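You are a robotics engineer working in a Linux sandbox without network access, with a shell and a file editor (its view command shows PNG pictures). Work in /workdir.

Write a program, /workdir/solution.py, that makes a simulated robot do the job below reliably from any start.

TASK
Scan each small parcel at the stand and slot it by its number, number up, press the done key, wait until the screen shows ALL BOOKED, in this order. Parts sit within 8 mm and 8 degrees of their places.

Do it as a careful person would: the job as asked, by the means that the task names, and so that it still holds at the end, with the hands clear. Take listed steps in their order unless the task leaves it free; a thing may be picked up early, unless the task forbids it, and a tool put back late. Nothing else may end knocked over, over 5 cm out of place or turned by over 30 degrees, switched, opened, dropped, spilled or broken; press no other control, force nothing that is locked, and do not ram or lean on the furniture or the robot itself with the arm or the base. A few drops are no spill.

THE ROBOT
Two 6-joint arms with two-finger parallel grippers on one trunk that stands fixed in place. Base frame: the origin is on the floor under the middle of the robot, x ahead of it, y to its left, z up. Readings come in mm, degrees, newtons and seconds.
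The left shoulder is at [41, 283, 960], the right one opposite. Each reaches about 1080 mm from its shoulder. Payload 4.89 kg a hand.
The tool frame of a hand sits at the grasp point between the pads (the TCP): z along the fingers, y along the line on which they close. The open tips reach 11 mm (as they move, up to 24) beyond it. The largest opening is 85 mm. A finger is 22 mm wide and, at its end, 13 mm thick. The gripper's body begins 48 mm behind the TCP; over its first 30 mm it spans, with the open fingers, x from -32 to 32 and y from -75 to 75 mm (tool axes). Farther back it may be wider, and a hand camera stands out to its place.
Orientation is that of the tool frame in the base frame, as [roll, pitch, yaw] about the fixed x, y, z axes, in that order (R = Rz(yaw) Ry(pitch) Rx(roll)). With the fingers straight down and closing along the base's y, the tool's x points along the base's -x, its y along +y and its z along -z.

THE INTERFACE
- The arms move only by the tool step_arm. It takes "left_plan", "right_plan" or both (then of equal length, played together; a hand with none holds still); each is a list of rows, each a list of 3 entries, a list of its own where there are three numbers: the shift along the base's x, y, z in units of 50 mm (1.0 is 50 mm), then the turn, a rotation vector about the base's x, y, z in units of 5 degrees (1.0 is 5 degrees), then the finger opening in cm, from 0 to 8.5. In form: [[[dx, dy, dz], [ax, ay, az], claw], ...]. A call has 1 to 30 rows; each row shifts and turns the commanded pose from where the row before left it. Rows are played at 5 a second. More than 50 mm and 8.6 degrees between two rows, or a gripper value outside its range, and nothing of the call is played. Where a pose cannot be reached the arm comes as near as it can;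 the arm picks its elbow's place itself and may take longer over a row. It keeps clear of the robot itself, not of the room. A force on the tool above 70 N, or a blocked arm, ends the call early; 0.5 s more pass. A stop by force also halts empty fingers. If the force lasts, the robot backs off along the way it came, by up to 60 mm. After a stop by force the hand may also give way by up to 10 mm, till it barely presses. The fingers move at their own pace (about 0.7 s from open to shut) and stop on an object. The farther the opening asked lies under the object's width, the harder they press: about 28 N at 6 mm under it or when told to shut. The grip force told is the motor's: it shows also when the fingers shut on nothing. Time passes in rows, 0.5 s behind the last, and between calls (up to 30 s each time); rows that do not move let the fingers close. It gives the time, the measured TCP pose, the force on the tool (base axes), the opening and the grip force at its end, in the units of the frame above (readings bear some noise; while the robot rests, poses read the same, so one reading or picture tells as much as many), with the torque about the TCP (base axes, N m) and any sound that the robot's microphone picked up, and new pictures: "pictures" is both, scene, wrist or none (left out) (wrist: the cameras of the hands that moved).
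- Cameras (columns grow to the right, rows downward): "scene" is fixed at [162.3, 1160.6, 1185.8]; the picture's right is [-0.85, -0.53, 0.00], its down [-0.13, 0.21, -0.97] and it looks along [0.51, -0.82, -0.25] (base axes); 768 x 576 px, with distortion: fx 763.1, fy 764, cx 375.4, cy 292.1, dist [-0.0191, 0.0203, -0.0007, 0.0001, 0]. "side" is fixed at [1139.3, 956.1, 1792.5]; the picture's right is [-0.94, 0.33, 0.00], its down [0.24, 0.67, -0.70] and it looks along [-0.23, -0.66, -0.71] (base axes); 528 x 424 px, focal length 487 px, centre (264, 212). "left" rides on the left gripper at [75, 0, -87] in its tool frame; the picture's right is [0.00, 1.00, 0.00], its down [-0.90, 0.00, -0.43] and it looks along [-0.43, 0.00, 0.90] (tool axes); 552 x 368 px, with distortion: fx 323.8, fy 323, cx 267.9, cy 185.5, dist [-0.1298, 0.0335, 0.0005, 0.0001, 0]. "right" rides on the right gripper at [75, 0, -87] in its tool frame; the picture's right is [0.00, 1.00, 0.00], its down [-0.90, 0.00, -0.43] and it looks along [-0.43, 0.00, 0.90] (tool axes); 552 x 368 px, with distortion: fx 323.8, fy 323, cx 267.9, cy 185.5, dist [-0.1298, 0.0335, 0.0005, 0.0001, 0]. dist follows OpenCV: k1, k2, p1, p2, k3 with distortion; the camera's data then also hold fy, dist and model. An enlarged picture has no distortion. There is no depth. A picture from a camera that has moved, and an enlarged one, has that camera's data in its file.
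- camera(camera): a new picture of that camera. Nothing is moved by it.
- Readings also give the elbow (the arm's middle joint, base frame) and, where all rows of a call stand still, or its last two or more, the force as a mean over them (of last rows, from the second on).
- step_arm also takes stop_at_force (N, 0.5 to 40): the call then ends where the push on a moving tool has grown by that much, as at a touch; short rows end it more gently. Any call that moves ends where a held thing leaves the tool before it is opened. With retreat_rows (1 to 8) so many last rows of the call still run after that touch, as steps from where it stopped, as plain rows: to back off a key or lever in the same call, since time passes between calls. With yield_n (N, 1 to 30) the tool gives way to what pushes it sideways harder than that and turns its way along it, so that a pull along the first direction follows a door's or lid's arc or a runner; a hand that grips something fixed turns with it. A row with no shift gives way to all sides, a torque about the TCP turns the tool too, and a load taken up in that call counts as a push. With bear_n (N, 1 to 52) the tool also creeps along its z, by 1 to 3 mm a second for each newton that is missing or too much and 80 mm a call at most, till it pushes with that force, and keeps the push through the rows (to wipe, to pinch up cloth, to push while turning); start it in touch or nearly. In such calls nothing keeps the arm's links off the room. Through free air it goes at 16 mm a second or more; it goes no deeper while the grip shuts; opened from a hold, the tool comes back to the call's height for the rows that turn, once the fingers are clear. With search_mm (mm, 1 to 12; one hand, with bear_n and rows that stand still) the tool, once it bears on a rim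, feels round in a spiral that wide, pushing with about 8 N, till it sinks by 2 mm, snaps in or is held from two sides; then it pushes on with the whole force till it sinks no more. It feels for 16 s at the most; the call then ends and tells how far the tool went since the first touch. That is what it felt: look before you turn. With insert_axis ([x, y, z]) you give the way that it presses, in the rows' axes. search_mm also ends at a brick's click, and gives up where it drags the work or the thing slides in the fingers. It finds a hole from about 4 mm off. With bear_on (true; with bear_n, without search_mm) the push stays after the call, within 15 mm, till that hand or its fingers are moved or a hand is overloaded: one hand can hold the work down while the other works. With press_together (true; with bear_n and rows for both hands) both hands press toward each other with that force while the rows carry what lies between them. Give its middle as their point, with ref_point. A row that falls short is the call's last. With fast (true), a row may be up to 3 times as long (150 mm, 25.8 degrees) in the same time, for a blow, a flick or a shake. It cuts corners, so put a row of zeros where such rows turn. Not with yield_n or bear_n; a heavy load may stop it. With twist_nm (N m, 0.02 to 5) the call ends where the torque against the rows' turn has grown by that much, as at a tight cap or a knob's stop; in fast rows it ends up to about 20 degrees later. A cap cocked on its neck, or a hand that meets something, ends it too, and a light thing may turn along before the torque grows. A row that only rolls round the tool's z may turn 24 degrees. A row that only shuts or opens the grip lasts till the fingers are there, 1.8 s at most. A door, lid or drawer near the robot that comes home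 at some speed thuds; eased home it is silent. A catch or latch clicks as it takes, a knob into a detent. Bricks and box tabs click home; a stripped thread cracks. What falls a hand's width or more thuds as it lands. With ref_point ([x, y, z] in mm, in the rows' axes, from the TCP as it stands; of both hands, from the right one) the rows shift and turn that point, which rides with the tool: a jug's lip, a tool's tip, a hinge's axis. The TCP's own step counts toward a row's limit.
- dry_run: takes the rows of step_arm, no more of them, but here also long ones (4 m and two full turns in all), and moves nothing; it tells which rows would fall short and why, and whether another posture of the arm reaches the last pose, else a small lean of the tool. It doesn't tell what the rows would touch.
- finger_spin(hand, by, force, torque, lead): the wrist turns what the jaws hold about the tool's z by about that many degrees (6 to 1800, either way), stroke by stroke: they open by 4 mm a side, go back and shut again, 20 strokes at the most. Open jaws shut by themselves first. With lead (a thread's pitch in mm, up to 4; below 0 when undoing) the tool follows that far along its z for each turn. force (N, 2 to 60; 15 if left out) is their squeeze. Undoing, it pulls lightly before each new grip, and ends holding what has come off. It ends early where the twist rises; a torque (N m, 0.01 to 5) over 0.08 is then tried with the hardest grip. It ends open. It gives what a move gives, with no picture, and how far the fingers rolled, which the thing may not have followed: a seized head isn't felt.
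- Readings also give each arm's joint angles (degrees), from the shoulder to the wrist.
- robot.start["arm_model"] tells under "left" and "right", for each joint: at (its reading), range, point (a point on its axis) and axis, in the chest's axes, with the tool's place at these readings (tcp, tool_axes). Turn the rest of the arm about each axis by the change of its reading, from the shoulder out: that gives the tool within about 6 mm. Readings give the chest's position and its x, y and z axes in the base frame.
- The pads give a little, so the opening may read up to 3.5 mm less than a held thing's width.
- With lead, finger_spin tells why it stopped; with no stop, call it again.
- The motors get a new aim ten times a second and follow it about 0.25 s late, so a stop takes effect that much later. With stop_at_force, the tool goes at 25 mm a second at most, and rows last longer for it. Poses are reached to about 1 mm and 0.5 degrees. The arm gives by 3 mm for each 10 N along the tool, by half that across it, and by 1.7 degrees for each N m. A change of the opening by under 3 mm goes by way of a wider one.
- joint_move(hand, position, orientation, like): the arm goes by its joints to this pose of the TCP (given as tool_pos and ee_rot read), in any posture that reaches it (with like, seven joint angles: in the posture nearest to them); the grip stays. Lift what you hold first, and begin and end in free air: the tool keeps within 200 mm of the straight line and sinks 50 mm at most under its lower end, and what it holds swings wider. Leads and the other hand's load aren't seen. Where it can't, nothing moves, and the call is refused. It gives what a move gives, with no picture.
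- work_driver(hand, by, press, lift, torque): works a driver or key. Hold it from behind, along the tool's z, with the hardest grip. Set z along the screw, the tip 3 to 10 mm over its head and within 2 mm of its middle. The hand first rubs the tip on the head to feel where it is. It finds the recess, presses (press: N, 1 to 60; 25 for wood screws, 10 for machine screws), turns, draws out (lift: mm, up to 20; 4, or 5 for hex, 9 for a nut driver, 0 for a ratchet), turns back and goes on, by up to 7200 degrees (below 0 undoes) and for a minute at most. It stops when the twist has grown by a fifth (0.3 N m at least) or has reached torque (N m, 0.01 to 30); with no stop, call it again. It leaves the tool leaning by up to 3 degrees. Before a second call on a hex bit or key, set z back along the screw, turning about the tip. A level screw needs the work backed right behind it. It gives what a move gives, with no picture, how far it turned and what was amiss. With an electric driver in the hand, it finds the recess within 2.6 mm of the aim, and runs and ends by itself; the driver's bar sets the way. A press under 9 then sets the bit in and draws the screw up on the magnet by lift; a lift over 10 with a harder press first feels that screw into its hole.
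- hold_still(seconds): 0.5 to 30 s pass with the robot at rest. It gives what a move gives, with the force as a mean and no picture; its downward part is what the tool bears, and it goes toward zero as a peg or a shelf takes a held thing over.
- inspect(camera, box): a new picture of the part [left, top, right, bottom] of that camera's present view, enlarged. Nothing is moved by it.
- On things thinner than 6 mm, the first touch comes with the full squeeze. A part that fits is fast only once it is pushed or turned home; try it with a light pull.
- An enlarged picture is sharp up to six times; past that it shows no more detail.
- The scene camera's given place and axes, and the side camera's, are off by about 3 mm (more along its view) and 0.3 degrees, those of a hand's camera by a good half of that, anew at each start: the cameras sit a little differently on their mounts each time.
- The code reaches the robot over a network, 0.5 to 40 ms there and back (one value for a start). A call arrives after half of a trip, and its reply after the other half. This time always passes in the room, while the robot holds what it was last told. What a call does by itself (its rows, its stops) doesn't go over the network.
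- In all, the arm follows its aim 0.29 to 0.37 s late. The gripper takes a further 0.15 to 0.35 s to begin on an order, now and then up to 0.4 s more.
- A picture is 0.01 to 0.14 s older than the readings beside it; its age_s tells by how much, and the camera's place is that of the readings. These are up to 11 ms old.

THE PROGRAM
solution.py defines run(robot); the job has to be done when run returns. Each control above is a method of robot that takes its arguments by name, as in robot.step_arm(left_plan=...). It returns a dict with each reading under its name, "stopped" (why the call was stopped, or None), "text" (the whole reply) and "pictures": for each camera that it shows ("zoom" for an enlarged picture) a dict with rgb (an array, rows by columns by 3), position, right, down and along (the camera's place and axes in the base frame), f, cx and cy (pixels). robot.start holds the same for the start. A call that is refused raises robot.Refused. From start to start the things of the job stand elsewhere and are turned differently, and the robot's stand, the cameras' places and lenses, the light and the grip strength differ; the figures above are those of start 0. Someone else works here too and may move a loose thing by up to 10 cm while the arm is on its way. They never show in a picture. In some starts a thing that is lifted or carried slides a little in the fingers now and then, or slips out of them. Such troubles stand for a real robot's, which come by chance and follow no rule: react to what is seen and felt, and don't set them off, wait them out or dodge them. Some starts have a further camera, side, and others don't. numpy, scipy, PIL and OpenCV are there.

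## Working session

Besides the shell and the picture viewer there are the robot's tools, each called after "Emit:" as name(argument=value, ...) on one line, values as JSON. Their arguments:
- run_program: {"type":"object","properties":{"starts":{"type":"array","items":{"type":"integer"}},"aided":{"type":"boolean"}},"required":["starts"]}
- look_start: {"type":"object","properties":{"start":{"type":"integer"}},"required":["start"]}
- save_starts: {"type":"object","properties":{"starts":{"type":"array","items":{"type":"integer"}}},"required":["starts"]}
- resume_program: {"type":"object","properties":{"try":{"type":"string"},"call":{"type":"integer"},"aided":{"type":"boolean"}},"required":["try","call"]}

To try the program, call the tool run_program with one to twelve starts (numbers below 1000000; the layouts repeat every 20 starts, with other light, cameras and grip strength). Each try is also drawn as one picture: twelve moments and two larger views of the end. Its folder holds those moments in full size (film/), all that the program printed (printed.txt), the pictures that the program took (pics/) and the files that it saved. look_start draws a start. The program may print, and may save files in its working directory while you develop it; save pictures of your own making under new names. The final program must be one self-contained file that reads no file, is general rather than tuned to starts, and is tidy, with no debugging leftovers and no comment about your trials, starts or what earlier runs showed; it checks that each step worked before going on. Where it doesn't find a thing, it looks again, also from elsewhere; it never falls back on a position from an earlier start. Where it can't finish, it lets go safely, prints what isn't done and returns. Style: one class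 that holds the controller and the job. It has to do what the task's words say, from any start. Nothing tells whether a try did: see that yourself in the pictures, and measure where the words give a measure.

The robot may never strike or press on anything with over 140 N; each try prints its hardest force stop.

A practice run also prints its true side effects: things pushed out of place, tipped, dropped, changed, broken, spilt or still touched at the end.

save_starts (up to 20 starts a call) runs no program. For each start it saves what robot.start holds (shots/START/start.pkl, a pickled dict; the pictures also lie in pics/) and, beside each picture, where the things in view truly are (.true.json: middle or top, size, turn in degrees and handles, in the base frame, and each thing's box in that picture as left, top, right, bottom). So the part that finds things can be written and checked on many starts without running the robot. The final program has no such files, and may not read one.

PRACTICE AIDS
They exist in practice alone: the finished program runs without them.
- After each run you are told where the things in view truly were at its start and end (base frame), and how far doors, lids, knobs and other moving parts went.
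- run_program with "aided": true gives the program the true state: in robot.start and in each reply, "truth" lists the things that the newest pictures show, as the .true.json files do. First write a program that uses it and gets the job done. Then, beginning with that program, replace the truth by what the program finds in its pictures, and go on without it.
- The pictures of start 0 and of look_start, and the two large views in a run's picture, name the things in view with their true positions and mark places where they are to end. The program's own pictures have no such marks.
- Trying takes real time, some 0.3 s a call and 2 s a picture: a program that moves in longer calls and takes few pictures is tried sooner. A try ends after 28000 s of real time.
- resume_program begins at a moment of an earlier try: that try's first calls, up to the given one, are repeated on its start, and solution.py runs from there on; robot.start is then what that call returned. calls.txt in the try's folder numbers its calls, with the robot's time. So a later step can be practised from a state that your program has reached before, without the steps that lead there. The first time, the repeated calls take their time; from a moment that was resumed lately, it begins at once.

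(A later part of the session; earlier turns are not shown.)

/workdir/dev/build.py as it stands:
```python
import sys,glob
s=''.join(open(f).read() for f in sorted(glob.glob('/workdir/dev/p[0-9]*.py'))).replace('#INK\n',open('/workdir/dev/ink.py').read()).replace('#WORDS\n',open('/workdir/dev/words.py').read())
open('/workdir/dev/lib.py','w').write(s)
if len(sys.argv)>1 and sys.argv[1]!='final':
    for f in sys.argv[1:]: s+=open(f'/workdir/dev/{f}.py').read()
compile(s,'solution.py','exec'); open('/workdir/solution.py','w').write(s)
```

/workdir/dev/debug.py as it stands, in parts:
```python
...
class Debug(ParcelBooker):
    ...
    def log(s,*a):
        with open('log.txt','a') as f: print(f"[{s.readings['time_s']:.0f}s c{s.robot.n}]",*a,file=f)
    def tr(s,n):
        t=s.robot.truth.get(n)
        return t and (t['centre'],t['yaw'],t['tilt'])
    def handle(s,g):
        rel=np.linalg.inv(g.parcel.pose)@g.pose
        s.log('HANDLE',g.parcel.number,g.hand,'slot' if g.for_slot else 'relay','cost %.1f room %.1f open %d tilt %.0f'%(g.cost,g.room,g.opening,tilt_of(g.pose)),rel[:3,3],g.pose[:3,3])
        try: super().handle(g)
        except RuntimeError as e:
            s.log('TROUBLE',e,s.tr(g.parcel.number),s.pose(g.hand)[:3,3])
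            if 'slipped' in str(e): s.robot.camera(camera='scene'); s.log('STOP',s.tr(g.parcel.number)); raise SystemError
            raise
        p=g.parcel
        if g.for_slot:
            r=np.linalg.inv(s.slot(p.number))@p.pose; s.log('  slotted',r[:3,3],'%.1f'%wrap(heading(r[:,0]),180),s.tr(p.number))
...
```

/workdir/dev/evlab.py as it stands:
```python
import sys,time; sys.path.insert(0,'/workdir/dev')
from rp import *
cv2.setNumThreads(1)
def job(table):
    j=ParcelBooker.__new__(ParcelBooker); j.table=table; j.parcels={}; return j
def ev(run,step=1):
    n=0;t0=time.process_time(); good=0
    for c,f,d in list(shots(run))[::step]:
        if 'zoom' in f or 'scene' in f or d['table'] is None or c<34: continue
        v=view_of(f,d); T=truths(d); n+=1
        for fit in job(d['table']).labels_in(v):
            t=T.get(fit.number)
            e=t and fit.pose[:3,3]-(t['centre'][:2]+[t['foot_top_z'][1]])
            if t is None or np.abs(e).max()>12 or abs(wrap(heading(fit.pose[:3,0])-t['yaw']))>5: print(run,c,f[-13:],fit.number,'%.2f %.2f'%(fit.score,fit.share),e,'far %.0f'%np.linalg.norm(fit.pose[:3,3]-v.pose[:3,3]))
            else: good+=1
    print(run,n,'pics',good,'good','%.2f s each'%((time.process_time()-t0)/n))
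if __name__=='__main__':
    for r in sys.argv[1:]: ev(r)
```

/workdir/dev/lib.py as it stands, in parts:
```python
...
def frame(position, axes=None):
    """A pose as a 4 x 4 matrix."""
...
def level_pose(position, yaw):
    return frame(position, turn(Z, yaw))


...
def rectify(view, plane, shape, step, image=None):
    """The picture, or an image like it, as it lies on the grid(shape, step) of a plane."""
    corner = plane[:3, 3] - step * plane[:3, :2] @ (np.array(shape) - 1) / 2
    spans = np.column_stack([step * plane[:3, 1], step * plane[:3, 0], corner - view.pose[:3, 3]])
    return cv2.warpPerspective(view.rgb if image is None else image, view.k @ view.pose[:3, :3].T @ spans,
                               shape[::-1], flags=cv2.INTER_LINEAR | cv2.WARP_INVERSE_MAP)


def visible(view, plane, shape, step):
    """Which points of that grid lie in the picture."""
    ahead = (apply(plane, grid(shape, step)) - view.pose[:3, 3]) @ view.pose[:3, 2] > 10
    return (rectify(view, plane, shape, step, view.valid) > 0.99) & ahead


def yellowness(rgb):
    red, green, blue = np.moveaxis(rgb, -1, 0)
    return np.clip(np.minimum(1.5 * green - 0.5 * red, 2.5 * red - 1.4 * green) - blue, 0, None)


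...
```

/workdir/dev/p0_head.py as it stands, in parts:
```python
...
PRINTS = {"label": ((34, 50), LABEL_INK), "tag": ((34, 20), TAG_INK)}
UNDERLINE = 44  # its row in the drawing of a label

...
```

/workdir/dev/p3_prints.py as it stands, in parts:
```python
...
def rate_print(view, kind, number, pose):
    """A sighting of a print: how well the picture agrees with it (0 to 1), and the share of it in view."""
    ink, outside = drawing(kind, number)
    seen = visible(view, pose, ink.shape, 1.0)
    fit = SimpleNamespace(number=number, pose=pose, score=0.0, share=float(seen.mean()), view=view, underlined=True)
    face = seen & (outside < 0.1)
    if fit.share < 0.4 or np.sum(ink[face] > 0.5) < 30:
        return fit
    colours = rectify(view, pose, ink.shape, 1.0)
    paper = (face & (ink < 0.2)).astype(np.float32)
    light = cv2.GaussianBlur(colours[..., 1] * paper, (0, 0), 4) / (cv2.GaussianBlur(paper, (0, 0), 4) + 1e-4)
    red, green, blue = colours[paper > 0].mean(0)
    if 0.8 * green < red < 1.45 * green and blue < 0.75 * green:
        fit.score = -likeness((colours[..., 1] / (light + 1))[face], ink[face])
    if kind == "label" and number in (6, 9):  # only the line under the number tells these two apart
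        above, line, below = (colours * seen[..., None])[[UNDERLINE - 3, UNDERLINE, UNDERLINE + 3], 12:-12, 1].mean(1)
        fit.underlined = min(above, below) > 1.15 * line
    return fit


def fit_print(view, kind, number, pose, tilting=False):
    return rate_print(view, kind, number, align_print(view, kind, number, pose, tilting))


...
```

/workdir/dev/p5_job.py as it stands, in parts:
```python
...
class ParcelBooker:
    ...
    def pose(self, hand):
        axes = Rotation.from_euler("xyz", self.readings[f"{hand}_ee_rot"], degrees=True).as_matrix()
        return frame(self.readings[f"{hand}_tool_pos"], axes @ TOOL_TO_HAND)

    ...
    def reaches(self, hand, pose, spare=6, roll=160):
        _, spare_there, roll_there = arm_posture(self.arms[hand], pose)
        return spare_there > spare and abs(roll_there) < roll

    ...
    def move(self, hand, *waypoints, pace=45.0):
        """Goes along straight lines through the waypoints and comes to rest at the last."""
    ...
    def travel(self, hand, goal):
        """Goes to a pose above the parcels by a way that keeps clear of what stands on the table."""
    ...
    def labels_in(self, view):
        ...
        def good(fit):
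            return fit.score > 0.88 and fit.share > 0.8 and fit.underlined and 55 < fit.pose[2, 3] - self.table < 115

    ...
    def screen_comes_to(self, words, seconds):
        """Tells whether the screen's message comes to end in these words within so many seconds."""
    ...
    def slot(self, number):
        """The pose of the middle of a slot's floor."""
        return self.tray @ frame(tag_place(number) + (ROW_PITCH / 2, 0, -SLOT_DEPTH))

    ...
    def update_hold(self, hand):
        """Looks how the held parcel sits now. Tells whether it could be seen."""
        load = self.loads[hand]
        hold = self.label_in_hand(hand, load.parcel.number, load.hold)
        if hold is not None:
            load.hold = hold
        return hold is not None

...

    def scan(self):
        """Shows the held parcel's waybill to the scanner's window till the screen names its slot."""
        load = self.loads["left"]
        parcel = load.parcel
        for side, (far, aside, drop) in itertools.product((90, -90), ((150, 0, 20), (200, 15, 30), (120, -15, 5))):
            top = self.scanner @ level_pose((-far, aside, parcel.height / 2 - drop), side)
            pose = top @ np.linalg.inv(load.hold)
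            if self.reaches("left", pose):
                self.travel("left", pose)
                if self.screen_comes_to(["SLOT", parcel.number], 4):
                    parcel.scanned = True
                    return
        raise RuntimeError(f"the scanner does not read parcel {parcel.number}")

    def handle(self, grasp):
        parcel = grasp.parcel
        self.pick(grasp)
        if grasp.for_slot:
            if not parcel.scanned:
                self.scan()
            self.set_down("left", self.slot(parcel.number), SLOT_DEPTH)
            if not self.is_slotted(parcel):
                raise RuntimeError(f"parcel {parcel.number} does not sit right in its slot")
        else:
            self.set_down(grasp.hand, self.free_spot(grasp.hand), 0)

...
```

View /workdir/pics/z1.png

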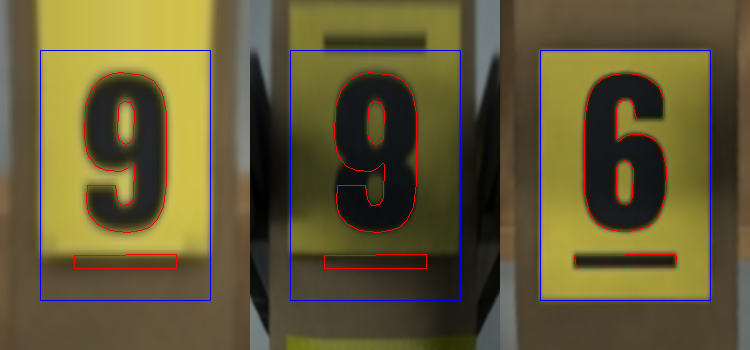

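```bash
cd /workdir; python3 - <<'E'
p=open('dev/p3_prints.py').read()
old=p[p.index('    if kind == "label" and number in (6, 9)'):p.index("def fit_print")]
new='''    return fit


def underlined(fit):
    """Whether a label shows the line under its number, which tells which way round it is."""
    line = fit.pose @ frame(UNDERLINE * X)
    above, on, below = yellowness(rectify(fit.view, line, (7, 14), 1.0))[::3].mean(1)
    return visible(fit.view, line, (7, 14), 1.0).mean() > 0.8 and min(above, below) > max(1.1 * on, 0.55 * above)


'''
p=p.replace(old,new).replace(", underlined=True)",")")
open('dev/p3_prints.py','w').write(p)
h=open('dev/p0_head.py').read().replace('UNDERLINE = 44  # its row in the drawing of a label','UNDERLINE = 17.3  # from the middle of a label')
open('dev/p0_head.py','w').write(h)
s=open('dev/p5_job.py').read().replace("fit.underlined and 55 < fit.pose[2, 3] - self.table < 115","55 < fit.pose[2, 3] - self.table < 115 and underlined(fit)")
i=s.index('    def scan('); j=s.index('    def handle(')
s=s[:i]+'''    def scan(self):
        """Passes the held parcel's waybill along the scanner's window till the screen names its slot."""
        load = self.loads["left"]
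        parcel = load.parcel
        for side, (far, drop) in itertools.product((90, -90), ((150, 15), (210, 30), (170, -5))):
            self.update_hold("left")
            sweep = [self.scanner @ level_pose((-far, aside, parcel.height / 2 - drop), side) @ np.linalg.inv(load.hold)
                     for aside in (-32, 32)]
            if all(self.reaches("left", pose) for pose in sweep):
                self.travel("left", sweep[0])
                self.move("left", sweep[1], pace=12.0)
                if self.screen_comes_to(["SLOT", parcel.number], 2):
                    parcel.scanned = True
                    return
        raise RuntimeError(f"the scanner does not read parcel {parcel.number}")

'''.replace('            self.update_hold("left")\n','')+s[j:]
open('dev/p5_job.py','w').write(s)
d=open('dev/debug.py').read()
d=d.replace("s.robot.camera(camera='scene'); s.log('STOP',s.tr(g.parcel.number)); raise SystemError","s.robot.camera(camera='scene'); s.robot.camera(camera=g.hand); s.log('SLIP',s.robot.truth.get(g.parcel.number))")
open('dev/debug.py','w').write(d)
E
python3 dev/build.py debug; (python3 dev/evlab.py runs/009_start1 runs/009_start2 runs/009_start9 > /tmp/a.txt &  python3 dev/evlab.py runs/009_start3 runs/009_start14 runs/009_start18 >/tmp/b.txt; wait); cat /tmp/a.txt /tmp/b.txt
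```

```text
runs/009_start1 86 pics 103 good 0.67 s each
runs/009_start2 87 pics 114 good 0.57 s each
runs/009_start9 14 pics 35 good 0.93 s each
runs/009_start3 94 pics 118 good 0.66 s each
runs/009_start14 92 pics 110 good 0.54 s each
runs/009_start18 98 pics 120 good 0.63 s each
```

Emit:
run_program(starts=[4,5,6,7,8,10,11,12,13,15,16,19], aided=true)

```text
start 4: the program ran to its end; ended at 696 s after 449 calls; force stops 0; side effects: none; picture: runs/010_start4/film.png
truly, at the start (base frame, mm): small parcel middle [645.0, -90.0, 776.0], turned -68.0 degrees; small parcel middle [701.0, -231.0, 783.0], turned -12.0 degrees; small parcel middle [698.0, -328.0, 780.0], turned 178.0 degrees; small parcel middle [716.0, -399.0, 777.0], turned -176.0 degrees; small parcel middle [662.0, -503.0, 784.0], turned 179.0 degrees; small parcel middle [815.0, -48.0, 781.0], turned -121.0 degrees; small parcel middle [823.0, -210.0, 778.0], turned -71.0 degrees; small parcel middle [855.0, -316.0, 785.0], turned 180.0 degrees; small parcel middle [960.0, -401.0, 782.0], turned 179.0 degrees; small parcel middle [899.0, -507.0, 779.0], turned 164.0 degrees; done key middle [723.0, -40.0, 764.0], slid to -0.0 (shut 0.0, open 3.0); arrivals screen middle [1125.0, -270.0, 870.0], turned -90.0 degrees
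truly, at the end (base frame, mm): small parcel middle [870.0, 299.0, 782.0], turned 0.0 degrees; small parcel middle [714.0, 299.0, 789.0], turned 0.0 degrees; small parcel middle [872.0, 90.0, 786.0], turned 180.0 degrees; small parcel middle [715.0, 89.0, 783.0], turned 180.0 degrees; small parcel middle [715.0, 228.0, 790.0], turned -180.0 degrees; small parcel middle [871.0, 160.0, 787.0], turned 0.0 degrees; small parcel middle [714.0, 368.0, 784.0], turned 0.0 degrees; small parcel middle [869.0, 369.0, 791.0], turned -179.0 degrees; small parcel middle [715.0, 158.0, 788.0], turned -179.0 degrees; small parcel middle [871.0, 230.0, 785.0], turned -179.0 degrees; done key middle [723.0, -40.0, 764.0], slid to -0.0 (shut 0.0, open 3.0); arrivals screen middle [1125.0, -270.0, 870.0], turned -90.0 degrees
truly, parts that move: done key slides from 0 (shut) to 3 (open) mm: -0 at the start, -0 to 2.6 on the way, -0 at the end
True

start 5: the program ran to its end; ended at 647 s after 431 calls; force stops 0; side effects: none; picture: runs/010_start5/film.png
truly, at the start (base frame, mm): small parcel middle [672.0, 21.0, 776.0], turned 119.0 degrees; small parcel middle [688.0, -85.0, 783.0], turned 170.0 degrees; small parcel middle [694.0, -156.0, 780.0], turned 180.0 degrees; small parcel middle [724.0, -225.0, 777.0], turned -180.0 degrees; small parcel middle [637.0, -340.0, 784.0], turned -88.0 degrees; small parcel middle [814.0, 111.0, 781.0], turned 96.0 degrees; small parcel middle [935.0, -12.0, 778.0], turned 163.0 degrees; small parcel middle [865.0, -157.0, 785.0], turned -167.0 degrees; small parcel middle [952.0, -239.0, 782.0], turned -180.0 degrees; small parcel middle [731.0, -344.0, 779.0], turned 111.0 degrees; done key middle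 [723.0, 110.0, 764.0], slid to -0.0 (shut 0.0, open 3.0); arrivals screen middle [1125.0, -120.0, 870.0], turned -90.0 degrees
truly, at the end (base frame, mm): small parcel middle [872.0, 448.0, 782.0], turned 180.0 degrees; small parcel middle [717.0, 447.0, 789.0], turned 180.0 degrees; small parcel middle [872.0, 238.0, 786.0], turned 180.0 degrees; small parcel middle [717.0, 238.0, 783.0], turned -180.0 degrees; small parcel middle [717.0, 379.0, 790.0], turned 0.0 degrees; small parcel middle [872.0, 308.0, 787.0], turned -180.0 degrees; small parcel middle [717.0, 518.0, 784.0], turned -180.0 degrees; small parcel middle [872.0, 519.0, 791.0], turned 180.0 degrees; small parcel middle [717.0, 308.0, 788.0], turned 180.0 degrees; small parcel middle [872.0, 378.0, 785.0], turned -180.0 degrees; done key middle [723.0, 110.0, 764.0], slid to -0.0 (shut 0.0, open 3.0); arrivals screen middle [1125.0, -120.0, 870.0], turned -90.0 degrees
truly, parts that move: done key slides from 0 (shut) to 3 (open) mm: -0 at the start, -0 to 2.8 on the way, -0 at the end
True

start 6: the program ran to its end; ended at 791 s after 515 calls; force stops 0; side effects: none; picture: runs/010_start6/film.png
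truly, at the start (base frame, mm): small parcel middle [710.0, -113.0, 776.0], turned -168.0 degrees; small parcel middle [695.0, -212.0, 783.0], turned -167.0 degrees; small parcel middle [804.0, -316.0, 780.0], turned -178.0 degrees; small parcel middle [736.0, -436.0, 777.0], turned -125.0 degrees; small parcel middle [634.0, -488.0, 784.0], turned -99.0 degrees; small parcel middle [886.0, -78.0, 781.0], turned -131.0 degrees; small parcel middle [871.0, -207.0, 778.0], turned 16.0 degrees; small parcel middle [968.0, -318.0, 785.0], turned 172.0 degrees; small parcel middle [863.0, -389.0, 782.0], turned 179.0 degrees; small parcel middle [969.0, -479.0, 779.0], turned -19.0 degrees; done key middle [723.0, -40.0, 764.0], slid to -0.0 (shut 0.0, open 3.0); arrivals screen middle [1125.0, -270.0, 870.0], turned -90.0 degrees
truly, at the end (base frame, mm): small parcel middle [872.0, 300.0, 782.0], turned -180.0 degrees; small parcel middle [715.0, 297.0, 789.0], turned 180.0 degrees; small parcel middle [872.0, 88.0, 786.0], turned -180.0 degrees; small parcel middle [716.0, 89.0, 783.0], turned -180.0 degrees; small parcel middle [717.0, 228.0, 790.0], turned 0.0 degrees; small parcel middle [873.0, 159.0, 787.0], turned -180.0 degrees; small parcel middle [716.0, 367.0, 784.0], turned 0.0 degrees; small parcel middle [871.0, 367.0, 791.0], turned 180.0 degrees; small parcel middle [717.0, 157.0, 788.0], turned -180.0 degrees; small parcel middle [872.0, 228.0, 785.0], turned 0.0 degrees; done key middle [723.0, -40.0, 764.0], slid to -0.0 (shut 0.0, open 3.0); arrivals screen middle [1125.0, -270.0, 870.0], turned -90.0 degrees
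truly, parts that move: done key slides from 0 (shut) to 3 (open) mm: -0 at the start, -0 to 2.6 on the way, -0 at the end
True

start 7: the program ran to its end; ended at 670 s after 433 calls; force stops 0; side effects: none; picture: runs/010_start7/film.png
truly, at the start (base frame, mm): small parcel middle [730.0, -46.0, 776.0], turned -164.0 degrees; small parcel middle [726.0, -131.0, 783.0], turned -176.0 degrees; small parcel middle [745.0, -211.0, 780.0], turned 169.0 degrees; small parcel middle [676.0, -319.0, 777.0], turned -144.0 degrees; small parcel middle [647.0, -423.0, 784.0], turned 175.0 degrees; small parcel middle [874.0, 1.0, 781.0], turned 18.0 degrees; small parcel middle [885.0, -129.0, 778.0], turned -171.0 degrees; small parcel middle [963.0, -206.0, 785.0], turned 178.0 degrees; small parcel middle [954.0, -280.0, 782.0], turned 179.0 degrees; small parcel middle [950.0, -383.0, 779.0], turned -175.0 degrees; done key middle [723.0, 60.0, 764.0], slid to -0.0 (shut 0.0, open 3.0); arrivals screen middle [1125.0, -170.0, 870.0], turned -90.0 degrees
truly, at the end (base frame, mm): small parcel middle [872.0, 398.0, 782.0], turned -180.0 degrees; small parcel middle [716.0, 397.0, 789.0], turned 180.0 degrees; small parcel middle [870.0, 187.0, 786.0], turned 180.0 degrees; small parcel middle [715.0, 188.0, 783.0], turned 180.0 degrees; small parcel middle [716.0, 328.0, 790.0], turned -180.0 degrees; small parcel middle [871.0, 258.0, 787.0], turned 0.0 degrees; small parcel middle [715.0, 467.0, 784.0], turned -180.0 degrees; small parcel middle [871.0, 467.0, 791.0], turned 180.0 degrees; small parcel middle [715.0, 257.0, 788.0], turned -180.0 degrees; small parcel middle [872.0, 328.0, 785.0], turned -180.0 degrees; done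 key middle [723.0, 60.0, 764.0], slid to -0.0 (shut 0.0, open 3.0); arrivals screen middle [1125.0, -170.0, 870.0], turned -90.0 degrees; arrivals notice middle [1053.0, 279.0, 834.0], turned -88.0 degrees
truly, parts that move: done key slides from 0 (shut) to 3 (open) mm: -0 at the start, -0 to 2.6 on the way, -0 at the end
parcel 7 is not where it was; looking again
True

start 8: the program ran to its end; ended at 667 s after 405 calls; force stops 0; side effects: none; picture: runs/010_start8/film.png
truly, at the start (base frame, mm): small parcel middle [643.0, -87.0, 776.0], turned 138.0 degrees; small parcel middle [699.0, -181.0, 783.0], turned 179.0 degrees; small parcel middle [725.0, -274.0, 780.0], turned 158.0 degrees; small parcel middle [678.0, -360.0, 777.0], turned 178.0 degrees; small parcel middle [717.0, -425.0, 784.0], turned -1.0 degrees; small parcel middle [808.0, -29.0, 781.0], turned -135.0 degrees; small parcel middle [978.0, -81.0, 778.0], turned 155.0 degrees; small parcel middle [880.0, -253.0, 785.0], turned 177.0 degrees; small parcel middle [895.0, -336.0, 782.0], turned -172.0 degrees; small parcel middle [905.0, -424.0, 779.0], turned 19.0 degrees; done key middle [723.0, 10.0, 764.0], slid to -0.0 (shut 0.0, open 3.0); arrivals screen middle [1125.0, -220.0, 870.0], turned -90.0 degrees
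truly, at the end (base frame, mm): small parcel middle [873.0, 347.0, 782.0], turned 180.0 degrees; small parcel middle [716.0, 348.0, 789.0], turned -180.0 degrees; small parcel middle [872.0, 137.0, 786.0], turned -180.0 degrees; small parcel middle [715.0, 137.0, 783.0], turned 180.0 degrees; small parcel middle [715.0, 278.0, 790.0], turned 0.0 degrees; small parcel middle [871.0, 206.0, 787.0], turned 180.0 degrees; small parcel middle [978.0, -81.0, 778.0], turned 155.0 degrees; small parcel middle [872.0, 416.0, 791.0], turned 180.0 degrees; small parcel middle [716.0, 207.0, 788.0], turned 180.0 degrees; small parcel middle [873.0, 276.0, 785.0], turned 0.0 degrees; done key middle [723.0, 10.0, 764.0], slid to -0.0 (shut 0.0, open 3.0); arrivals screen middle [1125.0, -220.0, 870.0], turned -90.0 degrees; arrivals notice middle [1143.0, 225.0, 834.0], turned -92.0 degrees
truly, parts that move: done key slides from 0 (shut) to 3 (open) mm: -0 at the start, -0 to -0 on the way, -0 at the end

start 10: the program ran to its end; ended at 265 s after 166 calls; force stops 1, the hardest at 70 N; side effects: none; picture: runs/010_start10/film.png
truly, at the start (base frame, mm): small parcel middle [705.0, 74.0, 776.0], turned -159.0 degrees; small parcel middle [762.0, -12.0, 783.0], turned 171.0 degrees; small parcel middle [736.0, -103.0, 780.0], turned -178.0 degrees; small parcel middle [712.0, -187.0, 777.0], turned -180.0 degrees; small parcel middle [721.0, -293.0, 784.0], turned -119.0 degrees; small parcel middle [870.0, 139.0, 781.0], turned 140.0 degrees; small parcel middle [941.0, -13.0, 778.0], turned 15.0 degrees; small parcel middle [953.0, -116.0, 785.0], turned -8.0 degrees; small parcel middle [903.0, -201.0, 782.0], turned 173.0 degrees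; small parcel middle [852.0, -301.0, 779.0], turned -163.0 degrees; done key middle [723.0, 160.0, 764.0], slid to -0.0 (shut 0.0, open 3.0); arrivals screen middle [1125.0, -70.0, 870.0], turned -90.0 degrees
truly, at the end (base frame, mm): small parcel middle [872.0, 496.0, 782.0], turned 180.0 degrees; small parcel middle [715.0, 497.0, 789.0], turned 180.0 degrees; small parcel middle [871.0, 288.0, 786.0], turned -180.0 degrees; small parcel middle [715.0, 288.0, 783.0], turned 180.0 degrees; small parcel middle [724.0, -127.0, 784.0], turned -180.0 degrees; small parcel middle [870.0, 139.0, 781.0], turned 140.0 degrees; small parcel middle [941.0, -13.0, 778.0], turned 15.0 degrees; small parcel middle [953.0, -116.0, 785.0], turned -8.0 degrees; small parcel middle [903.0, -201.0, 782.0], turned 173.0 degrees; small parcel middle [852.0, -301.0, 779.0], turned -163.0 degrees; done key middle [723.0, 160.0, 764.0], slid to -0.0 (shut 0.0, open 3.0); arrivals screen middle [1125.0, -70.0, 870.0], turned -90.0 degrees; track roller middle [735.0, 716.0, 766.0], turned -90.0 degrees
truly, parts that move: done key slides from 0 (shut) to 3 (open) mm: -0 at the start, -0 to -0 on the way, -0 at the end
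parcel 5 slipped out of the left hand; looking again
parcel 3 slipped out of the right hand; looking again
CRASH

start 11: the program ran to its end; ended at 913 s after 571 calls; force stops 0; side effects: none; picture: runs/010_start11/film.png
truly, at the start (base frame, mm): small parcel middle [645.0, -109.0, 776.0], turned 165.0 degrees; small parcel middle [688.0, -202.0, 783.0], turned 7.0 degrees; small parcel middle [670.0, -300.0, 780.0], turned 177.0 degrees; small parcel middle [685.0, -376.0, 777.0], turned 179.0 degrees; small parcel middle [716.0, -497.0, 784.0], turned 82.0 degrees; small parcel middle [839.0, -78.0, 781.0], turned 67.0 degrees; small parcel middle [841.0, -191.0, 778.0], turned 170.0 degrees; small parcel middle [940.0, -304.0, 785.0], turned 173.0 degrees; small parcel middle [860.0, -397.0, 782.0], turned -168.0 degrees; small parcel middle [849.0, -477.0, 779.0], turned -5.0 degrees; done key middle [723.0, -40.0, 764.0], slid to -0.0 (shut 0.0, open 3.0); arrivals screen middle [1125.0, -270.0, 870.0], turned -90.0 degrees
truly, at the end (base frame, mm): small parcel middle [872.0, 298.0, 782.0], turned -180.0 degrees; small parcel middle [715.0, 298.0, 789.0], turned 0.0 degrees; small parcel middle [872.0, 88.0, 786.0], turned -180.0 degrees; small parcel middle [715.0, 88.0, 783.0], turned 180.0 degrees; small parcel middle [715.0, 228.0, 790.0], turned 180.0 degrees; small parcel middle [873.0, 158.0, 787.0], turned 0.0 degrees; small parcel middle [716.0, 368.0, 784.0], turned -180.0 degrees; small parcel middle [872.0, 368.0, 791.0], turned 180.0 degrees; small parcel middle [716.0, 158.0, 788.0], turned -180.0 degrees; small parcel middle [872.0, 229.0, 785.0], turned 0.0 degrees; done key middle [723.0, -40.0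, 764.0], slid to -0.0 (shut 0.0, open 3.0); arrivals screen middle [1125.0, -270.0, 870.0], turned -90.0 degrees
truly, parts that move: done key slides from 0 (shut) to 3 (open) mm: -0 at the start, -0 to 2.7 on the way, -0 at the end
parcel 10 slipped out of the right hand; looking again
parcel 3 slipped out of the left hand; looking again
parcel 5 slipped out of the right hand; looking again
parcel 5 slipped out of the left hand; looking again
parcel 5 slipped out of the left hand; looking again
parcel 10 slipped out of the left hand; looking again
parcel 10 slipped out of the left hand; looking again
True

start 12: the program ran to its end; ended at 882 s after 570 calls; force stops 0; side effects: none; picture: runs/010_start12/film.png
truly, at the start (base frame, mm): small parcel middle [705.0, -140.0, 776.0], turned -156.0 degrees; small parcel middle [666.0, -237.0, 783.0], turned -178.0 degrees; small parcel middle [664.0, -311.0, 780.0], turned -180.0 degrees; small parcel middle [691.0, -384.0, 777.0], turned 175.0 degrees; small parcel middle [683.0, -494.0, 784.0], turned -64.0 degrees; small parcel middle [857.0, -106.0, 781.0], turned 130.0 degrees; small parcel middle [948.0, -256.0, 778.0], turned 177.0 degrees; small parcel middle [904.0, -369.0, 785.0], turned -147.0 degrees; small parcel middle [798.0, -461.0, 782.0], turned 94.0 degrees; small parcel middle [962.0, -486.0, 779.0], turned -10.0 degrees; done key middle [723.0, -40.0, 764.0], slid to -0.0 (shut 0.0, open 3.0); arrivals screen middle [1125.0, -270.0, 870.0], turned -90.0 degrees
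truly, at the end (base frame, mm): small parcel middle [872.0, 300.0, 782.0], turned -180.0 degrees; small parcel middle [716.0, 298.0, 789.0], turned 180.0 degrees; small parcel middle [872.0, 88.0, 786.0], turned -180.0 degrees; small parcel middle [715.0, 87.0, 783.0], turned 180.0 degrees; small parcel middle [716.0, 227.0, 790.0], turned 0.0 degrees; small parcel middle [872.0, 158.0, 787.0], turned 180.0 degrees; small parcel middle [716.0, 366.0, 784.0], turned -180.0 degrees; small parcel middle [870.0, 369.0, 791.0], turned 180.0 degrees; small parcel middle [717.0, 159.0, 788.0], turned 180.0 degrees; small parcel middle [874.0, 229.0, 785.0], turned 1.0 degrees; done key middle [723.0, -40.0, 764.0], slid to -0.0 (shut 0.0, open 3.0); arrivals screen middle [1125.0, -270.0, 870.0], turned -90.0 degrees
truly, parts that move: done key slides from 0 (shut) to 3 (open) mm: -0 at the start, -0 to 2.6 on the way, -0 at the end
parcel 3 slipped out of the left hand; looking again
parcel 5 slipped out of the left hand; looking again
parcel 4 slipped out of the right hand; looking again
parcel 4 slipped out of the right hand; looking again
parcel 8 slipped out of the left hand; looking again
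True

start 13: the program ran to its end; ended at 688 s after 450 calls; force stops 0; side effects: none; picture: runs/010_start13/film.png
truly, at the start (base frame, mm): small parcel middle [677.0, -12.0, 776.0], turned -4.0 degrees; small parcel middle [682.0, -125.0, 783.0], turned 178.0 degrees; small parcel middle [725.0, -203.0, 780.0], turned 174.0 degrees; small parcel middle [687.0, -282.0, 777.0], turned 180.0 degrees; small parcel middle [715.0, -388.0, 784.0], turned -46.0 degrees; small parcel middle [822.0, -2.0, 781.0], turned -3.0 degrees; small parcel middle [926.0, -119.0, 778.0], turned -171.0 degrees; small parcel middle [877.0, -206.0, 785.0], turned 179.0 degrees; small parcel middle [870.0, -283.0, 782.0], turned 165.0 degrees; small parcel middle [949.0, -368.0, 779.0], turned 170.0 degrees; done key middle [723.0, 60.0, 764.0], slid to -0.0 (shut 0.0, open 3.0); arrivals screen middle [1125.0, -170.0, 870.0], turned -90.0 degrees
truly, at the end (base frame, mm): small parcel middle [872.0, 398.0, 782.0], turned 0.0 degrees; small parcel middle [716.0, 399.0, 789.0], turned -180.0 degrees; small parcel middle [872.0, 188.0, 786.0], turned 180.0 degrees; small parcel middle [714.0, 188.0, 783.0], turned 180.0 degrees; small parcel middle [717.0, 327.0, 790.0], turned 0.0 degrees; small parcel middle [872.0, 259.0, 787.0], turned 0.0 degrees; small parcel middle [716.0, 468.0, 784.0], turned 180.0 degrees; small parcel middle [872.0, 467.0, 791.0], turned -180.0 degrees; small parcel middle [715.0, 258.0, 788.0], turned 180.0 degrees; small parcel middle [873.0, 328.0, 785.0], turned 180.0 degrees; done key middle [723.0, 60.0, 764.0], slid to -0.0 (shut 0.0, open 3.0); arrivals screen middle [1125.0, -170.0, 870.0], turned -90.0 degrees
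truly, parts that move: done key slides from 0 (shut) to 3 (open) mm: -0 at the start, -0 to 2.5 on the way, -0 at the end
True

start 15: the program ran to its end; ended at 679 s after 445 calls; force stops 0; side effects: none; picture: runs/010_start15/film.png
truly, at the start (base frame, mm): small parcel middle [685.0, -30.0, 776.0], turned 22.0 degrees; small parcel middle [696.0, -129.0, 783.0], turned 178.0 degrees; small parcel middle [729.0, -204.0, 780.0], turned -172.0 degrees; small parcel middle [688.0, -283.0, 777.0], turned -172.0 degrees; small parcel middle [677.0, -372.0, 784.0], turned -167.0 degrees; small parcel middle [841.0, -25.0, 781.0], turned 33.0 degrees; small parcel middle [907.0, -134.0, 778.0], turned -168.0 degrees; small parcel middle [870.0, -214.0, 785.0], turned -178.0 degrees; small parcel middle [894.0, -290.0, 782.0], turned -179.0 degrees; small parcel middle [921.0, -368.0, 779.0], turned 167.0 degrees; done key middle [723.0, 60.0, 764.0], slid to -0.0 (shut 0.0, open 3.0); arrivals screen middle [1125.0, -170.0, 870.0], turned -90.0 degrees
truly, at the end (base frame, mm): small parcel middle [873.0, 398.0, 782.0], turned 0.0 degrees; small parcel middle [716.0, 398.0, 789.0], turned 180.0 degrees; small parcel middle [873.0, 188.0, 786.0], turned -180.0 degrees; small parcel middle [717.0, 187.0, 783.0], turned 180.0 degrees; small parcel middle [717.0, 328.0, 790.0], turned -180.0 degrees; small parcel middle [871.0, 258.0, 787.0], turned 0.0 degrees; small parcel middle [716.0, 468.0, 784.0], turned 180.0 degrees; small parcel middle [872.0, 467.0, 791.0], turned 180.0 degrees; small parcel middle [716.0, 258.0, 788.0], turned -180.0 degrees; small parcel middle [872.0, 329.0, 785.0], turned 180.0 degrees; done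 key middle [723.0, 60.0, 764.0], slid to -0.0 (shut 0.0, open 3.0); arrivals screen middle [1125.0, -170.0, 870.0], turned -90.0 degrees; arrivals notice middle [1045.0, 321.0, 834.0], turned -92.0 degrees
truly, parts that move: done key slides from 0 (shut) to 3 (open) mm: -0 at the start, -0 to 2.5 on the way, -0 at the end
parcel 6 slipped out of the left hand; looking again
True

start 16: the program ran to its end; ended at 873 s after 543 calls; force stops 0; side effects: none; picture: runs/010_start16/film.png
truly, at the start (base frame, mm): small parcel middle [806.0, -105.0, 776.0], turned -3.0 degrees; small parcel middle [768.0, -180.0, 783.0], turned 178.0 degrees; small parcel middle [757.0, -259.0, 780.0], turned 172.0 degrees; small parcel middle [765.0, -341.0, 777.0], turned -176.0 degrees; small parcel middle [687.0, -451.0, 784.0], turned -79.0 degrees; small parcel middle [963.0, -71.0, 781.0], turned -11.0 degrees; small parcel middle [926.0, -197.0, 778.0], turned 179.0 degrees; small parcel middle [894.0, -265.0, 785.0], turned 177.0 degrees; small parcel middle [966.0, -343.0, 782.0], turned 174.0 degrees; small parcel middle [943.0, -451.0, 779.0], turned 159.0 degrees; done key middle [773.0, 10.0, 764.0], slid to -0.0 (shut 0.0, open 3.0); arrivals screen middle [1175.0, -220.0, 870.0], turned -90.0 degrees
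truly, at the end (base frame, mm): small parcel middle [923.0, 346.0, 782.0], turned 0.0 degrees; small parcel middle [767.0, 347.0, 789.0], turned 180.0 degrees; small parcel middle [922.0, 138.0, 786.0], turned 180.0 degrees; small parcel middle [767.0, 138.0, 783.0], turned 180.0 degrees; small parcel middle [767.0, 277.0, 790.0], turned 0.0 degrees; small parcel middle [923.0, 207.0, 787.0], turned 0.0 degrees; small parcel middle [767.0, 417.0, 784.0], turned -180.0 degrees; small parcel middle [923.0, 417.0, 791.0], turned -180.0 degrees; small parcel middle [766.0, 207.0, 788.0], turned -180.0 degrees; small parcel middle [924.0, 276.0, 785.0], turned -180.0 degrees; done key middle [773.0, 10.0, 764.0], slid to -0.0 (shut 0.0, open 3.0); arrivals screen middle [1175.0, -220.0, 870.0], turned -90.0 degrees
truly, parts that move: done key slides from 0 (shut) to 3 (open) mm: -0 at the start, -0 to 2.4 on the way, -0 at the end
parcel 3 slipped out of the left hand; looking again
parcel 8 slipped out of the left hand; looking again
parcel 6 slipped out of the right hand; looking again
parcel 4 slipped out of the left hand; looking again
True

start 19: the program ran to its end; ended at 955 s after 609 calls; force stops 0; side effects: none; picture: runs/010_start19/film.png
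truly, at the start (base frame, mm): small parcel middle [715.0, -25.0, 776.0], turned -144.0 degrees; small parcel middle [782.0, -132.0, 783.0], turned 179.0 degrees; small parcel middle [710.0, -204.0, 780.0], turned 170.0 degrees; small parcel middle [717.0, -284.0, 777.0], turned -177.0 degrees; small parcel middle [723.0, -366.0, 784.0], turned -11.0 degrees; small parcel middle [920.0, -19.0, 781.0], turned -159.0 degrees; small parcel middle [955.0, -117.0, 778.0], turned 9.0 degrees; small parcel middle [866.0, -210.0, 785.0], turned 180.0 degrees; small parcel middle [885.0, -280.0, 782.0], turned 2.0 degrees; small parcel middle [1006.0, -356.0, 779.0], turned -71.0 degrees; done key middle [723.0, 60.0, 764.0], slid to -0.0 (shut 0.0, open 3.0); arrivals screen middle [1125.0, -170.0, 870.0], turned -90.0 degrees
truly, at the end (base frame, mm): small parcel middle [872.0, 397.0, 782.0], turned 180.0 degrees; small parcel middle [715.0, 397.0, 789.0], turned -180.0 degrees; small parcel middle [773.0, 77.0, 780.0], turned 150.0 degrees; small parcel middle [714.0, 188.0, 783.0], turned 180.0 degrees; small parcel middle [715.0, 327.0, 790.0], turned 0.0 degrees; small parcel middle [871.0, 257.0, 787.0], turned 180.0 degrees; small parcel middle [715.0, 467.0, 784.0], turned 0.0 degrees; small parcel middle [873.0, 466.0, 791.0], turned -180.0 degrees; small parcel middle [714.0, 257.0, 788.0], turned 0.0 degrees; small parcel middle [1087.0, -327.0, 762.0], turned -69.0 degrees; done key middle [723.0, 60.0, 764.0], slid to 0.0 (shut 0.0, open 3.0); arrivals screen middle [1125.0, -170.0, 870.0], turned -90.0 degrees
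truly, parts that move: done key slides from 0 (shut) to 3 (open) mm: -0 at the start, -0 to -0 on the way, 0 at the end
parcel 10 slipped out of the left hand; looking again
parcel 5 slipped out of the left hand; looking again
parcel 5 slipped out of the left hand; looking again
parcel 4 slipped out of the right hand; looking again
parcel 8 slipped out of the right hand; looking again
```

```bash
cd /workdir; python3 - <<'E'
import re,glob
for s in (10,11,12,15,16,19):
    print('==',s)
    L=open(f'runs/010_start{s}/log.txt').read().split('\n')
    for i,l in enumerate(L):
        if 'HANDLE' in l: h=l
        if 'approach' in l: a=l
        if l.startswith('c') and 'step_arm' in l: c=l
        if 'TROUBLE' in l:
            print(h[:120]); print('   ',c[:40],'heard' in c and c[-40:],l.split(']',1)[0],l.split('hand')[-1]); print('    ',L[i+1].split("'centre'")[-1] if 'SLIP' in L[i+1] else '')
E
```

```text
== 10
[183s c115] HANDLE 5 left slot cost 2.0 room 6.3 open 60 tilt 0 [12.  0. -6.] [ 700.3 -186.4  805.9]
    c131 step_arm ['stopped in row 5 (left h False [211s c131  ([715.0, 288.0, 783.0], 180.0, 0) [702.6 286.8 854.3]
     : [715.0, 288.0, 783.0], 'size': [125.0, 46.0, 74.0], 'yaw': 180.0, 'tilt': 0, 'foot_top_z': [746.0, 820.0]}
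[237s c149] HANDLE 3 right relay cost 0.0 room 10.5 open 66 tilt 0 [ -0.   0. -14.] [ 722.2 -293.1  815. ]
    c163 step_arm ['stops so far: 1, the har False [264s c163  ([724.0, -127.0, 784.0], -180.0, 0) [ 725.5 -126.5  851.6]
     : [724.0, -127.0, 784.0], 'size': [116.0, 42.0, 88.0], 'yaw': -180.0, 'tilt': 0, 'foot_top_z': [740.0, 828.0]}
== 11
[157s c95] HANDLE 10 right relay cost 0.0 room 6.1 open 66 tilt 0 [  0.   0. -14.] [ 668.6 -300.   805.9]
    c103 step_arm ['stopped in row 6 (right  False [176s c103  ([670.0, -295.0, 780.0], 177.0, 0) [ 668.  -298.9  918.2]
     : [670.0, -295.0, 780.0], 'size': [121.0, 45.0, 80.0], 'yaw': 177.0, 'tilt': 0, 'foot_top_z': [740.0, 820.0]}
[214s c131] HANDLE 3 left slot cost 0.0 room 6.3 open 66 tilt 0 [  0.   0. -14.] [ 668.4 -171.1  815. ]
    c139 step_arm ['stopped in row 6 (left h False [231s c139  ([669.0, -171.0, 784.0], 180.0, 0) [ 668.3 -173.   925.7]
     : [669.0, -171.0, 784.0], 'size': [116.0, 42.0, 88.0], 'yaw': 180.0, 'tilt': 0, 'foot_top_z': [740.0, 828.0]}
[568s c355] HANDLE 5 right relay cost 0.7 room 4.8 open 66 tilt 0 [  0.   0. -10.] [ 685.1 -375.4  803.8]
    c365 step_arm ['heard: thud', 'stopped i commanded pose is now the measured one'] [589s c365  ([692.0, -191.0, 777.0], 180.0, 0) [ 693.5 -172.1  913.3]
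     : [692.0, -191.0, 777.0], 'size': [125.0, 46.0, 74.0], 'yaw': 180.0, 'tilt': 0, 'foot_top_z': [740.0, 814.0]}
[597s c373] HANDLE 5 left slot cost 2.0 room 5.9 open 66 tilt 0 [ 0.  0. -2.] [ 691.8 -189.7  810.9]
    c383 step_arm ['stopped in row 6 (left h False [617s c383  ([691.0, -187.0, 777.0], 179.0, 0) [ 691.  -191.6  920.3]
     : [691.0, -187.0, 777.0], 'size': [125.0, 46.0, 74.0], 'yaw': 179.0, 'tilt': 0, 'foot_top_z': [740.0, 814.0]}
[630s c392] HANDLE 5 left slot cost 2.6 room 6.0 open 66 tilt 0 [-12.   0.  -2.] [ 702.9 -185.6  811. ]
    c403 step_arm ['heard: thud', 'stopped i commanded pose is now the measured one'] [652s c403  ([722.0, -145.0, 777.0], 147.0, 0) [ 758.  -116.3  938.1]
     : [722.0, -145.0, 777.0], 'size': [125.0, 46.0, 74.0], 'yaw': 147.0, 'tilt': 0, 'foot_top_z': [740.0, 814.0]}
[798s c498] HANDLE 10 left slot cost 0.0 room 4.7 open 66 tilt 0 [  0.   0. -14.] [ 669.4 -196.1  806.8]
    c509 step_arm ['heard: thud', 'stopped i commanded pose is now the measured one'] [820s c509  ([725.0, -138.0, 780.0], 136.0, 0) [760.6 -96.9 940.5]
     : [725.0, -138.0, 780.0], 'size': [121.0, 45.0, 80.0], 'yaw': 136.0, 'tilt': 0, 'foot_top_z': [740.0, 820.0]}
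[832s c518] HANDLE 10 left slot cost 0.0 room 6.0 open 66 tilt 0 [  0.   0. -14.] [ 722.1 -140.2  811.1]
    c527 step_arm ['stopped in row 6 (left h False [851s c527  ([726.0, -137.0, 780.0], 137.0, 0) [ 724.2 -138.9  921.1]
     : [726.0, -137.0, 780.0], 'size': [121.0, 45.0, 80.0], 'yaw': 137.0, 'tilt': 0, 'foot_top_z': [740.0, 820.0]}
== 12
[219s c136] HANDLE 3 left slot cost 0.0 room 5.6 open 66 tilt 0 [ -0.   0. -14.] [ 688.8 -169.   815.6]
    c147 step_arm ['heard: thud', 'stopped i commanded pose is now the measured one'] [240s c147  ([709.0, -144.0, 784.0], 22.0, 0) [ 738.4 -114.1  937.2]
     : [709.0, -144.0, 784.0], 'size': [116.0, 42.0, 88.0], 'yaw': 22.0, 'tilt': 0, 'foot_top_z': [740.0, 828.0]}
[395s c251] HANDLE 5 left slot cost 0.0 room 10.5 open 66 tilt 0 [ -0.   0. -14.] [ 689.4 -169.1  800.4]
    c259 step_arm ['stopped in row 6 (left h False [413s c259  ([689.0, -167.0, 777.0], 179.0, 0) [ 687.3 -167.5  911.2]
     : [689.0, -167.0, 777.0], 'size': [125.0, 46.0, 74.0], 'yaw': 179.0, 'tilt': 0, 'foot_top_z': [740.0, 814.0]}
[470s c297] HANDLE 4 right relay cost 0.0 room 10.5 open 66 tilt 0 [  0.   0. -14.] [ 799.2 -460.9  810.6]
    c307 step_arm ['heard: thud', 'stopped i commanded pose is now the measured one'] [493s c307  ([739.0, -298.0, 782.0], 143.0, 0) [ 697.6 -187.1  919.1]
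     : [739.0, -298.0, 782.0], 'size': [119.0, 42.0, 84.0], 'yaw': 143.0, 'tilt': 0, 'foot_top_z': [740.0, 824.0]}
[500s c315] HANDLE 4 right relay cost 0.0 room 10.5 open 66 tilt 0 [  0.  -0. -14.] [ 739.6 -297.5  810.6]
    c325 step_arm ['heard: thud', 'stopped i commanded pose is now the measured one'] [517s c325  ([722.0, -254.0, 782.0], 155.0, 0) [ 689.2 -169.1  919.6]
     : [722.0, -254.0, 782.0], 'size': [119.0, 42.0, 84.0], 'yaw': 155.0, 'tilt': 0, 'foot_top_z': [740.0, 824.0]}
[741s c479] HANDLE 8 left slot cost 0.0 room 7.7 open 66 tilt 0 [  0.   0. -14.] [ 688.9 -168.7  805.8]
    c495 step_arm ['stopped in row 1 (left h False [770s c495  ([874.0, 229.0, 785.0], 1.0, 0) [872.8 228.2 914.8]
     : [874.0, 229.0, 785.0], 'size': [122.0, 44.0, 78.0], 'yaw': 1.0, 'tilt': 0, 'foot_top_z': [746.0, 824.0]}
== 15
[388s c252] HANDLE 6 left slot cost 0.0 room 10.2 open 66 tilt 0 [ -0.   0. -14.] [ 722.8 -121.7  817.8]
    c263 step_arm ['stopped in row 6 (left h False [408s c263  ([722.0, -123.0, 785.0], 180.0, 0) [ 722.  -123.2  926.9]
     : [722.0, -123.0, 785.0], 'size': [115.0, 46.0, 90.0], 'yaw': 180.0, 'tilt': 0, 'foot_top_z': [740.0, 830.0]}
== 16
[196s c116] HANDLE 3 left slot cost 0.0 room 5.4 open 66 tilt 0 [ -0.   0. -14.] [ 735.9 -126.8  814.7]
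    c129 step_arm ['heard: thud', 'stopped i commanded pose is now the measured one'] [219s c129  ([746.0, -116.0, 784.0], 9.0, 0) [777.8 -78.5 935.7]
     : [746.0, -116.0, 784.0], 'size': [116.0, 42.0, 88.0], 'yaw': 9.0, 'tilt': 0, 'foot_top_z': [740.0, 828.0]}
[452s c276] HANDLE 8 left slot cost 0.0 room 4.9 open 66 tilt 0 [  0.   0. -14.] [ 711.5 -152.1  804.7]
    c288 step_arm ['stopped in row 13 (left  False [474s c288  ([783.0, -73.0, 789.0], 132.0, 11) [821.8 -29.6 941.6]
     : [783.0, -73.0, 789.0], 'size': [122.0, 44.0, 78.0], 'yaw': 132.0, 'tilt': 11, 'foot_top_z': [740.0, 839.0]}
[536s c330] HANDLE 6 right relay cost 0.6 room 4.0 open 53 tilt 0 [  0.   0. -14.] [ 893.3 -266.7  817.2]
    c340 step_arm ['heard: thud', 'stopped i commanded pose is now the measured one'] [557s c340  ([773.0, -158.0, 785.0], 179.0, 0) [ 735.6 -127.5  924.7]
     : [773.0, -158.0, 785.0], 'size': [115.0, 46.0, 90.0], 'yaw': 179.0, 'tilt': 0, 'foot_top_z': [740.0, 830.0]}
[709s c439] HANDLE 4 left slot cost 1.3 room 5.1 open 66 tilt 0 [ 0.  0. -6.] [ 736.8 -126.   817.7]
    c448 step_arm ['heard: thud', 'stopped i commanded pose is now the measured one'] [729s c448  ([737.0, -126.0, 782.0], 180.0, 0) [ 737.3 -125.   927.8]
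     : [737.0, -126.0, 782.0], 'size': [119.0, 42.0, 84.0], 'yaw': 180.0, 'tilt': 0, 'foot_top_z': [740.0, 824.0]}
== 19
[159s c98] HANDLE 10 left slot cost 0.6 room 9.9 open 66 tilt 0 [ 12.  -0. -14.] [ 698.9 -202.   805.9]
    c111 step_arm ['heard: click, click', 's commanded pose is now the measured one'] [182s c111  ([773.0, 77.0, 780.0], 150.0, 71) [836.3 165.1 922.5]
     : [773.0, 77.0, 780.0], 'size': [121.0, 45.0, 80.0], 'yaw': 150.0, 'tilt': 71, 'foot_top_z': [740.0, 821.0]}
[346s c219] HANDLE 5 left slot cost 0.0 room 10.5 open 66 tilt 0 [ -0.   0. -14.] [723.4 -92.4 799.8]
    c227 step_arm ['stopped in row 6 (left h False [364s c227  ([720.0, -87.0, 777.0], 178.0, 0) [721.9 -90.3 910.6]
     : [720.0, -87.0, 777.0], 'size': [125.0, 46.0, 74.0], 'yaw': 178.0, 'tilt': 0, 'foot_top_z': [740.0, 814.0]}
[431s c267] HANDLE 5 left slot cost 0.6 room 10.5 open 66 tilt 0 [-12.   0. -14.] [732.7 -87.1 798.6]
    c274 step_arm ['stopped in row 6 (left h False [444s c274  ([721.0, -86.0, 777.0], 178.0, 0) [731.8 -86.  909.7]
     : [721.0, -86.0, 777.0], 'size': [125.0, 46.0, 74.0], 'yaw': 178.0, 'tilt': 0, 'foot_top_z': [740.0, 814.0]}
[607s c381] HANDLE 4 right relay cost 0.0 room 10.5 open 66 tilt 0 [  0.   0. -14.] [ 886.2 -280.4  810.4]
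    c393 step_arm ['heard: thud', 'stopped i commanded pose is now the measured one'] [629s c393  ([773.0, -186.0, 782.0], 0.0, 0) [ 722.5 -142.2  920.1]
     : [773.0, -186.0, 782.0], 'size': [119.0, 42.0, 84.0], 'yaw': 0.0, 'tilt': 0, 'foot_top_z': [740.0, 824.0]}
[872s c557] HANDLE 8 right relay cost 5.2 room 8.0 open 66 tilt 14 [  0.  -0. -14.] [1006.7 -356.6  804.8]
    c570 step_arm ['stopped in row 1 (right  False [896s c570  ([1087.0, -327.0, 762.0], -69.0, 90) [1007.5 -357.6  915.5]
     : [1087.0, -327.0, 762.0], 'size': [122.0, 44.0, 78.0], 'yaw': -69.0, 'tilt': 90, 'foot_top_z': [740.0, 783.0]}
```

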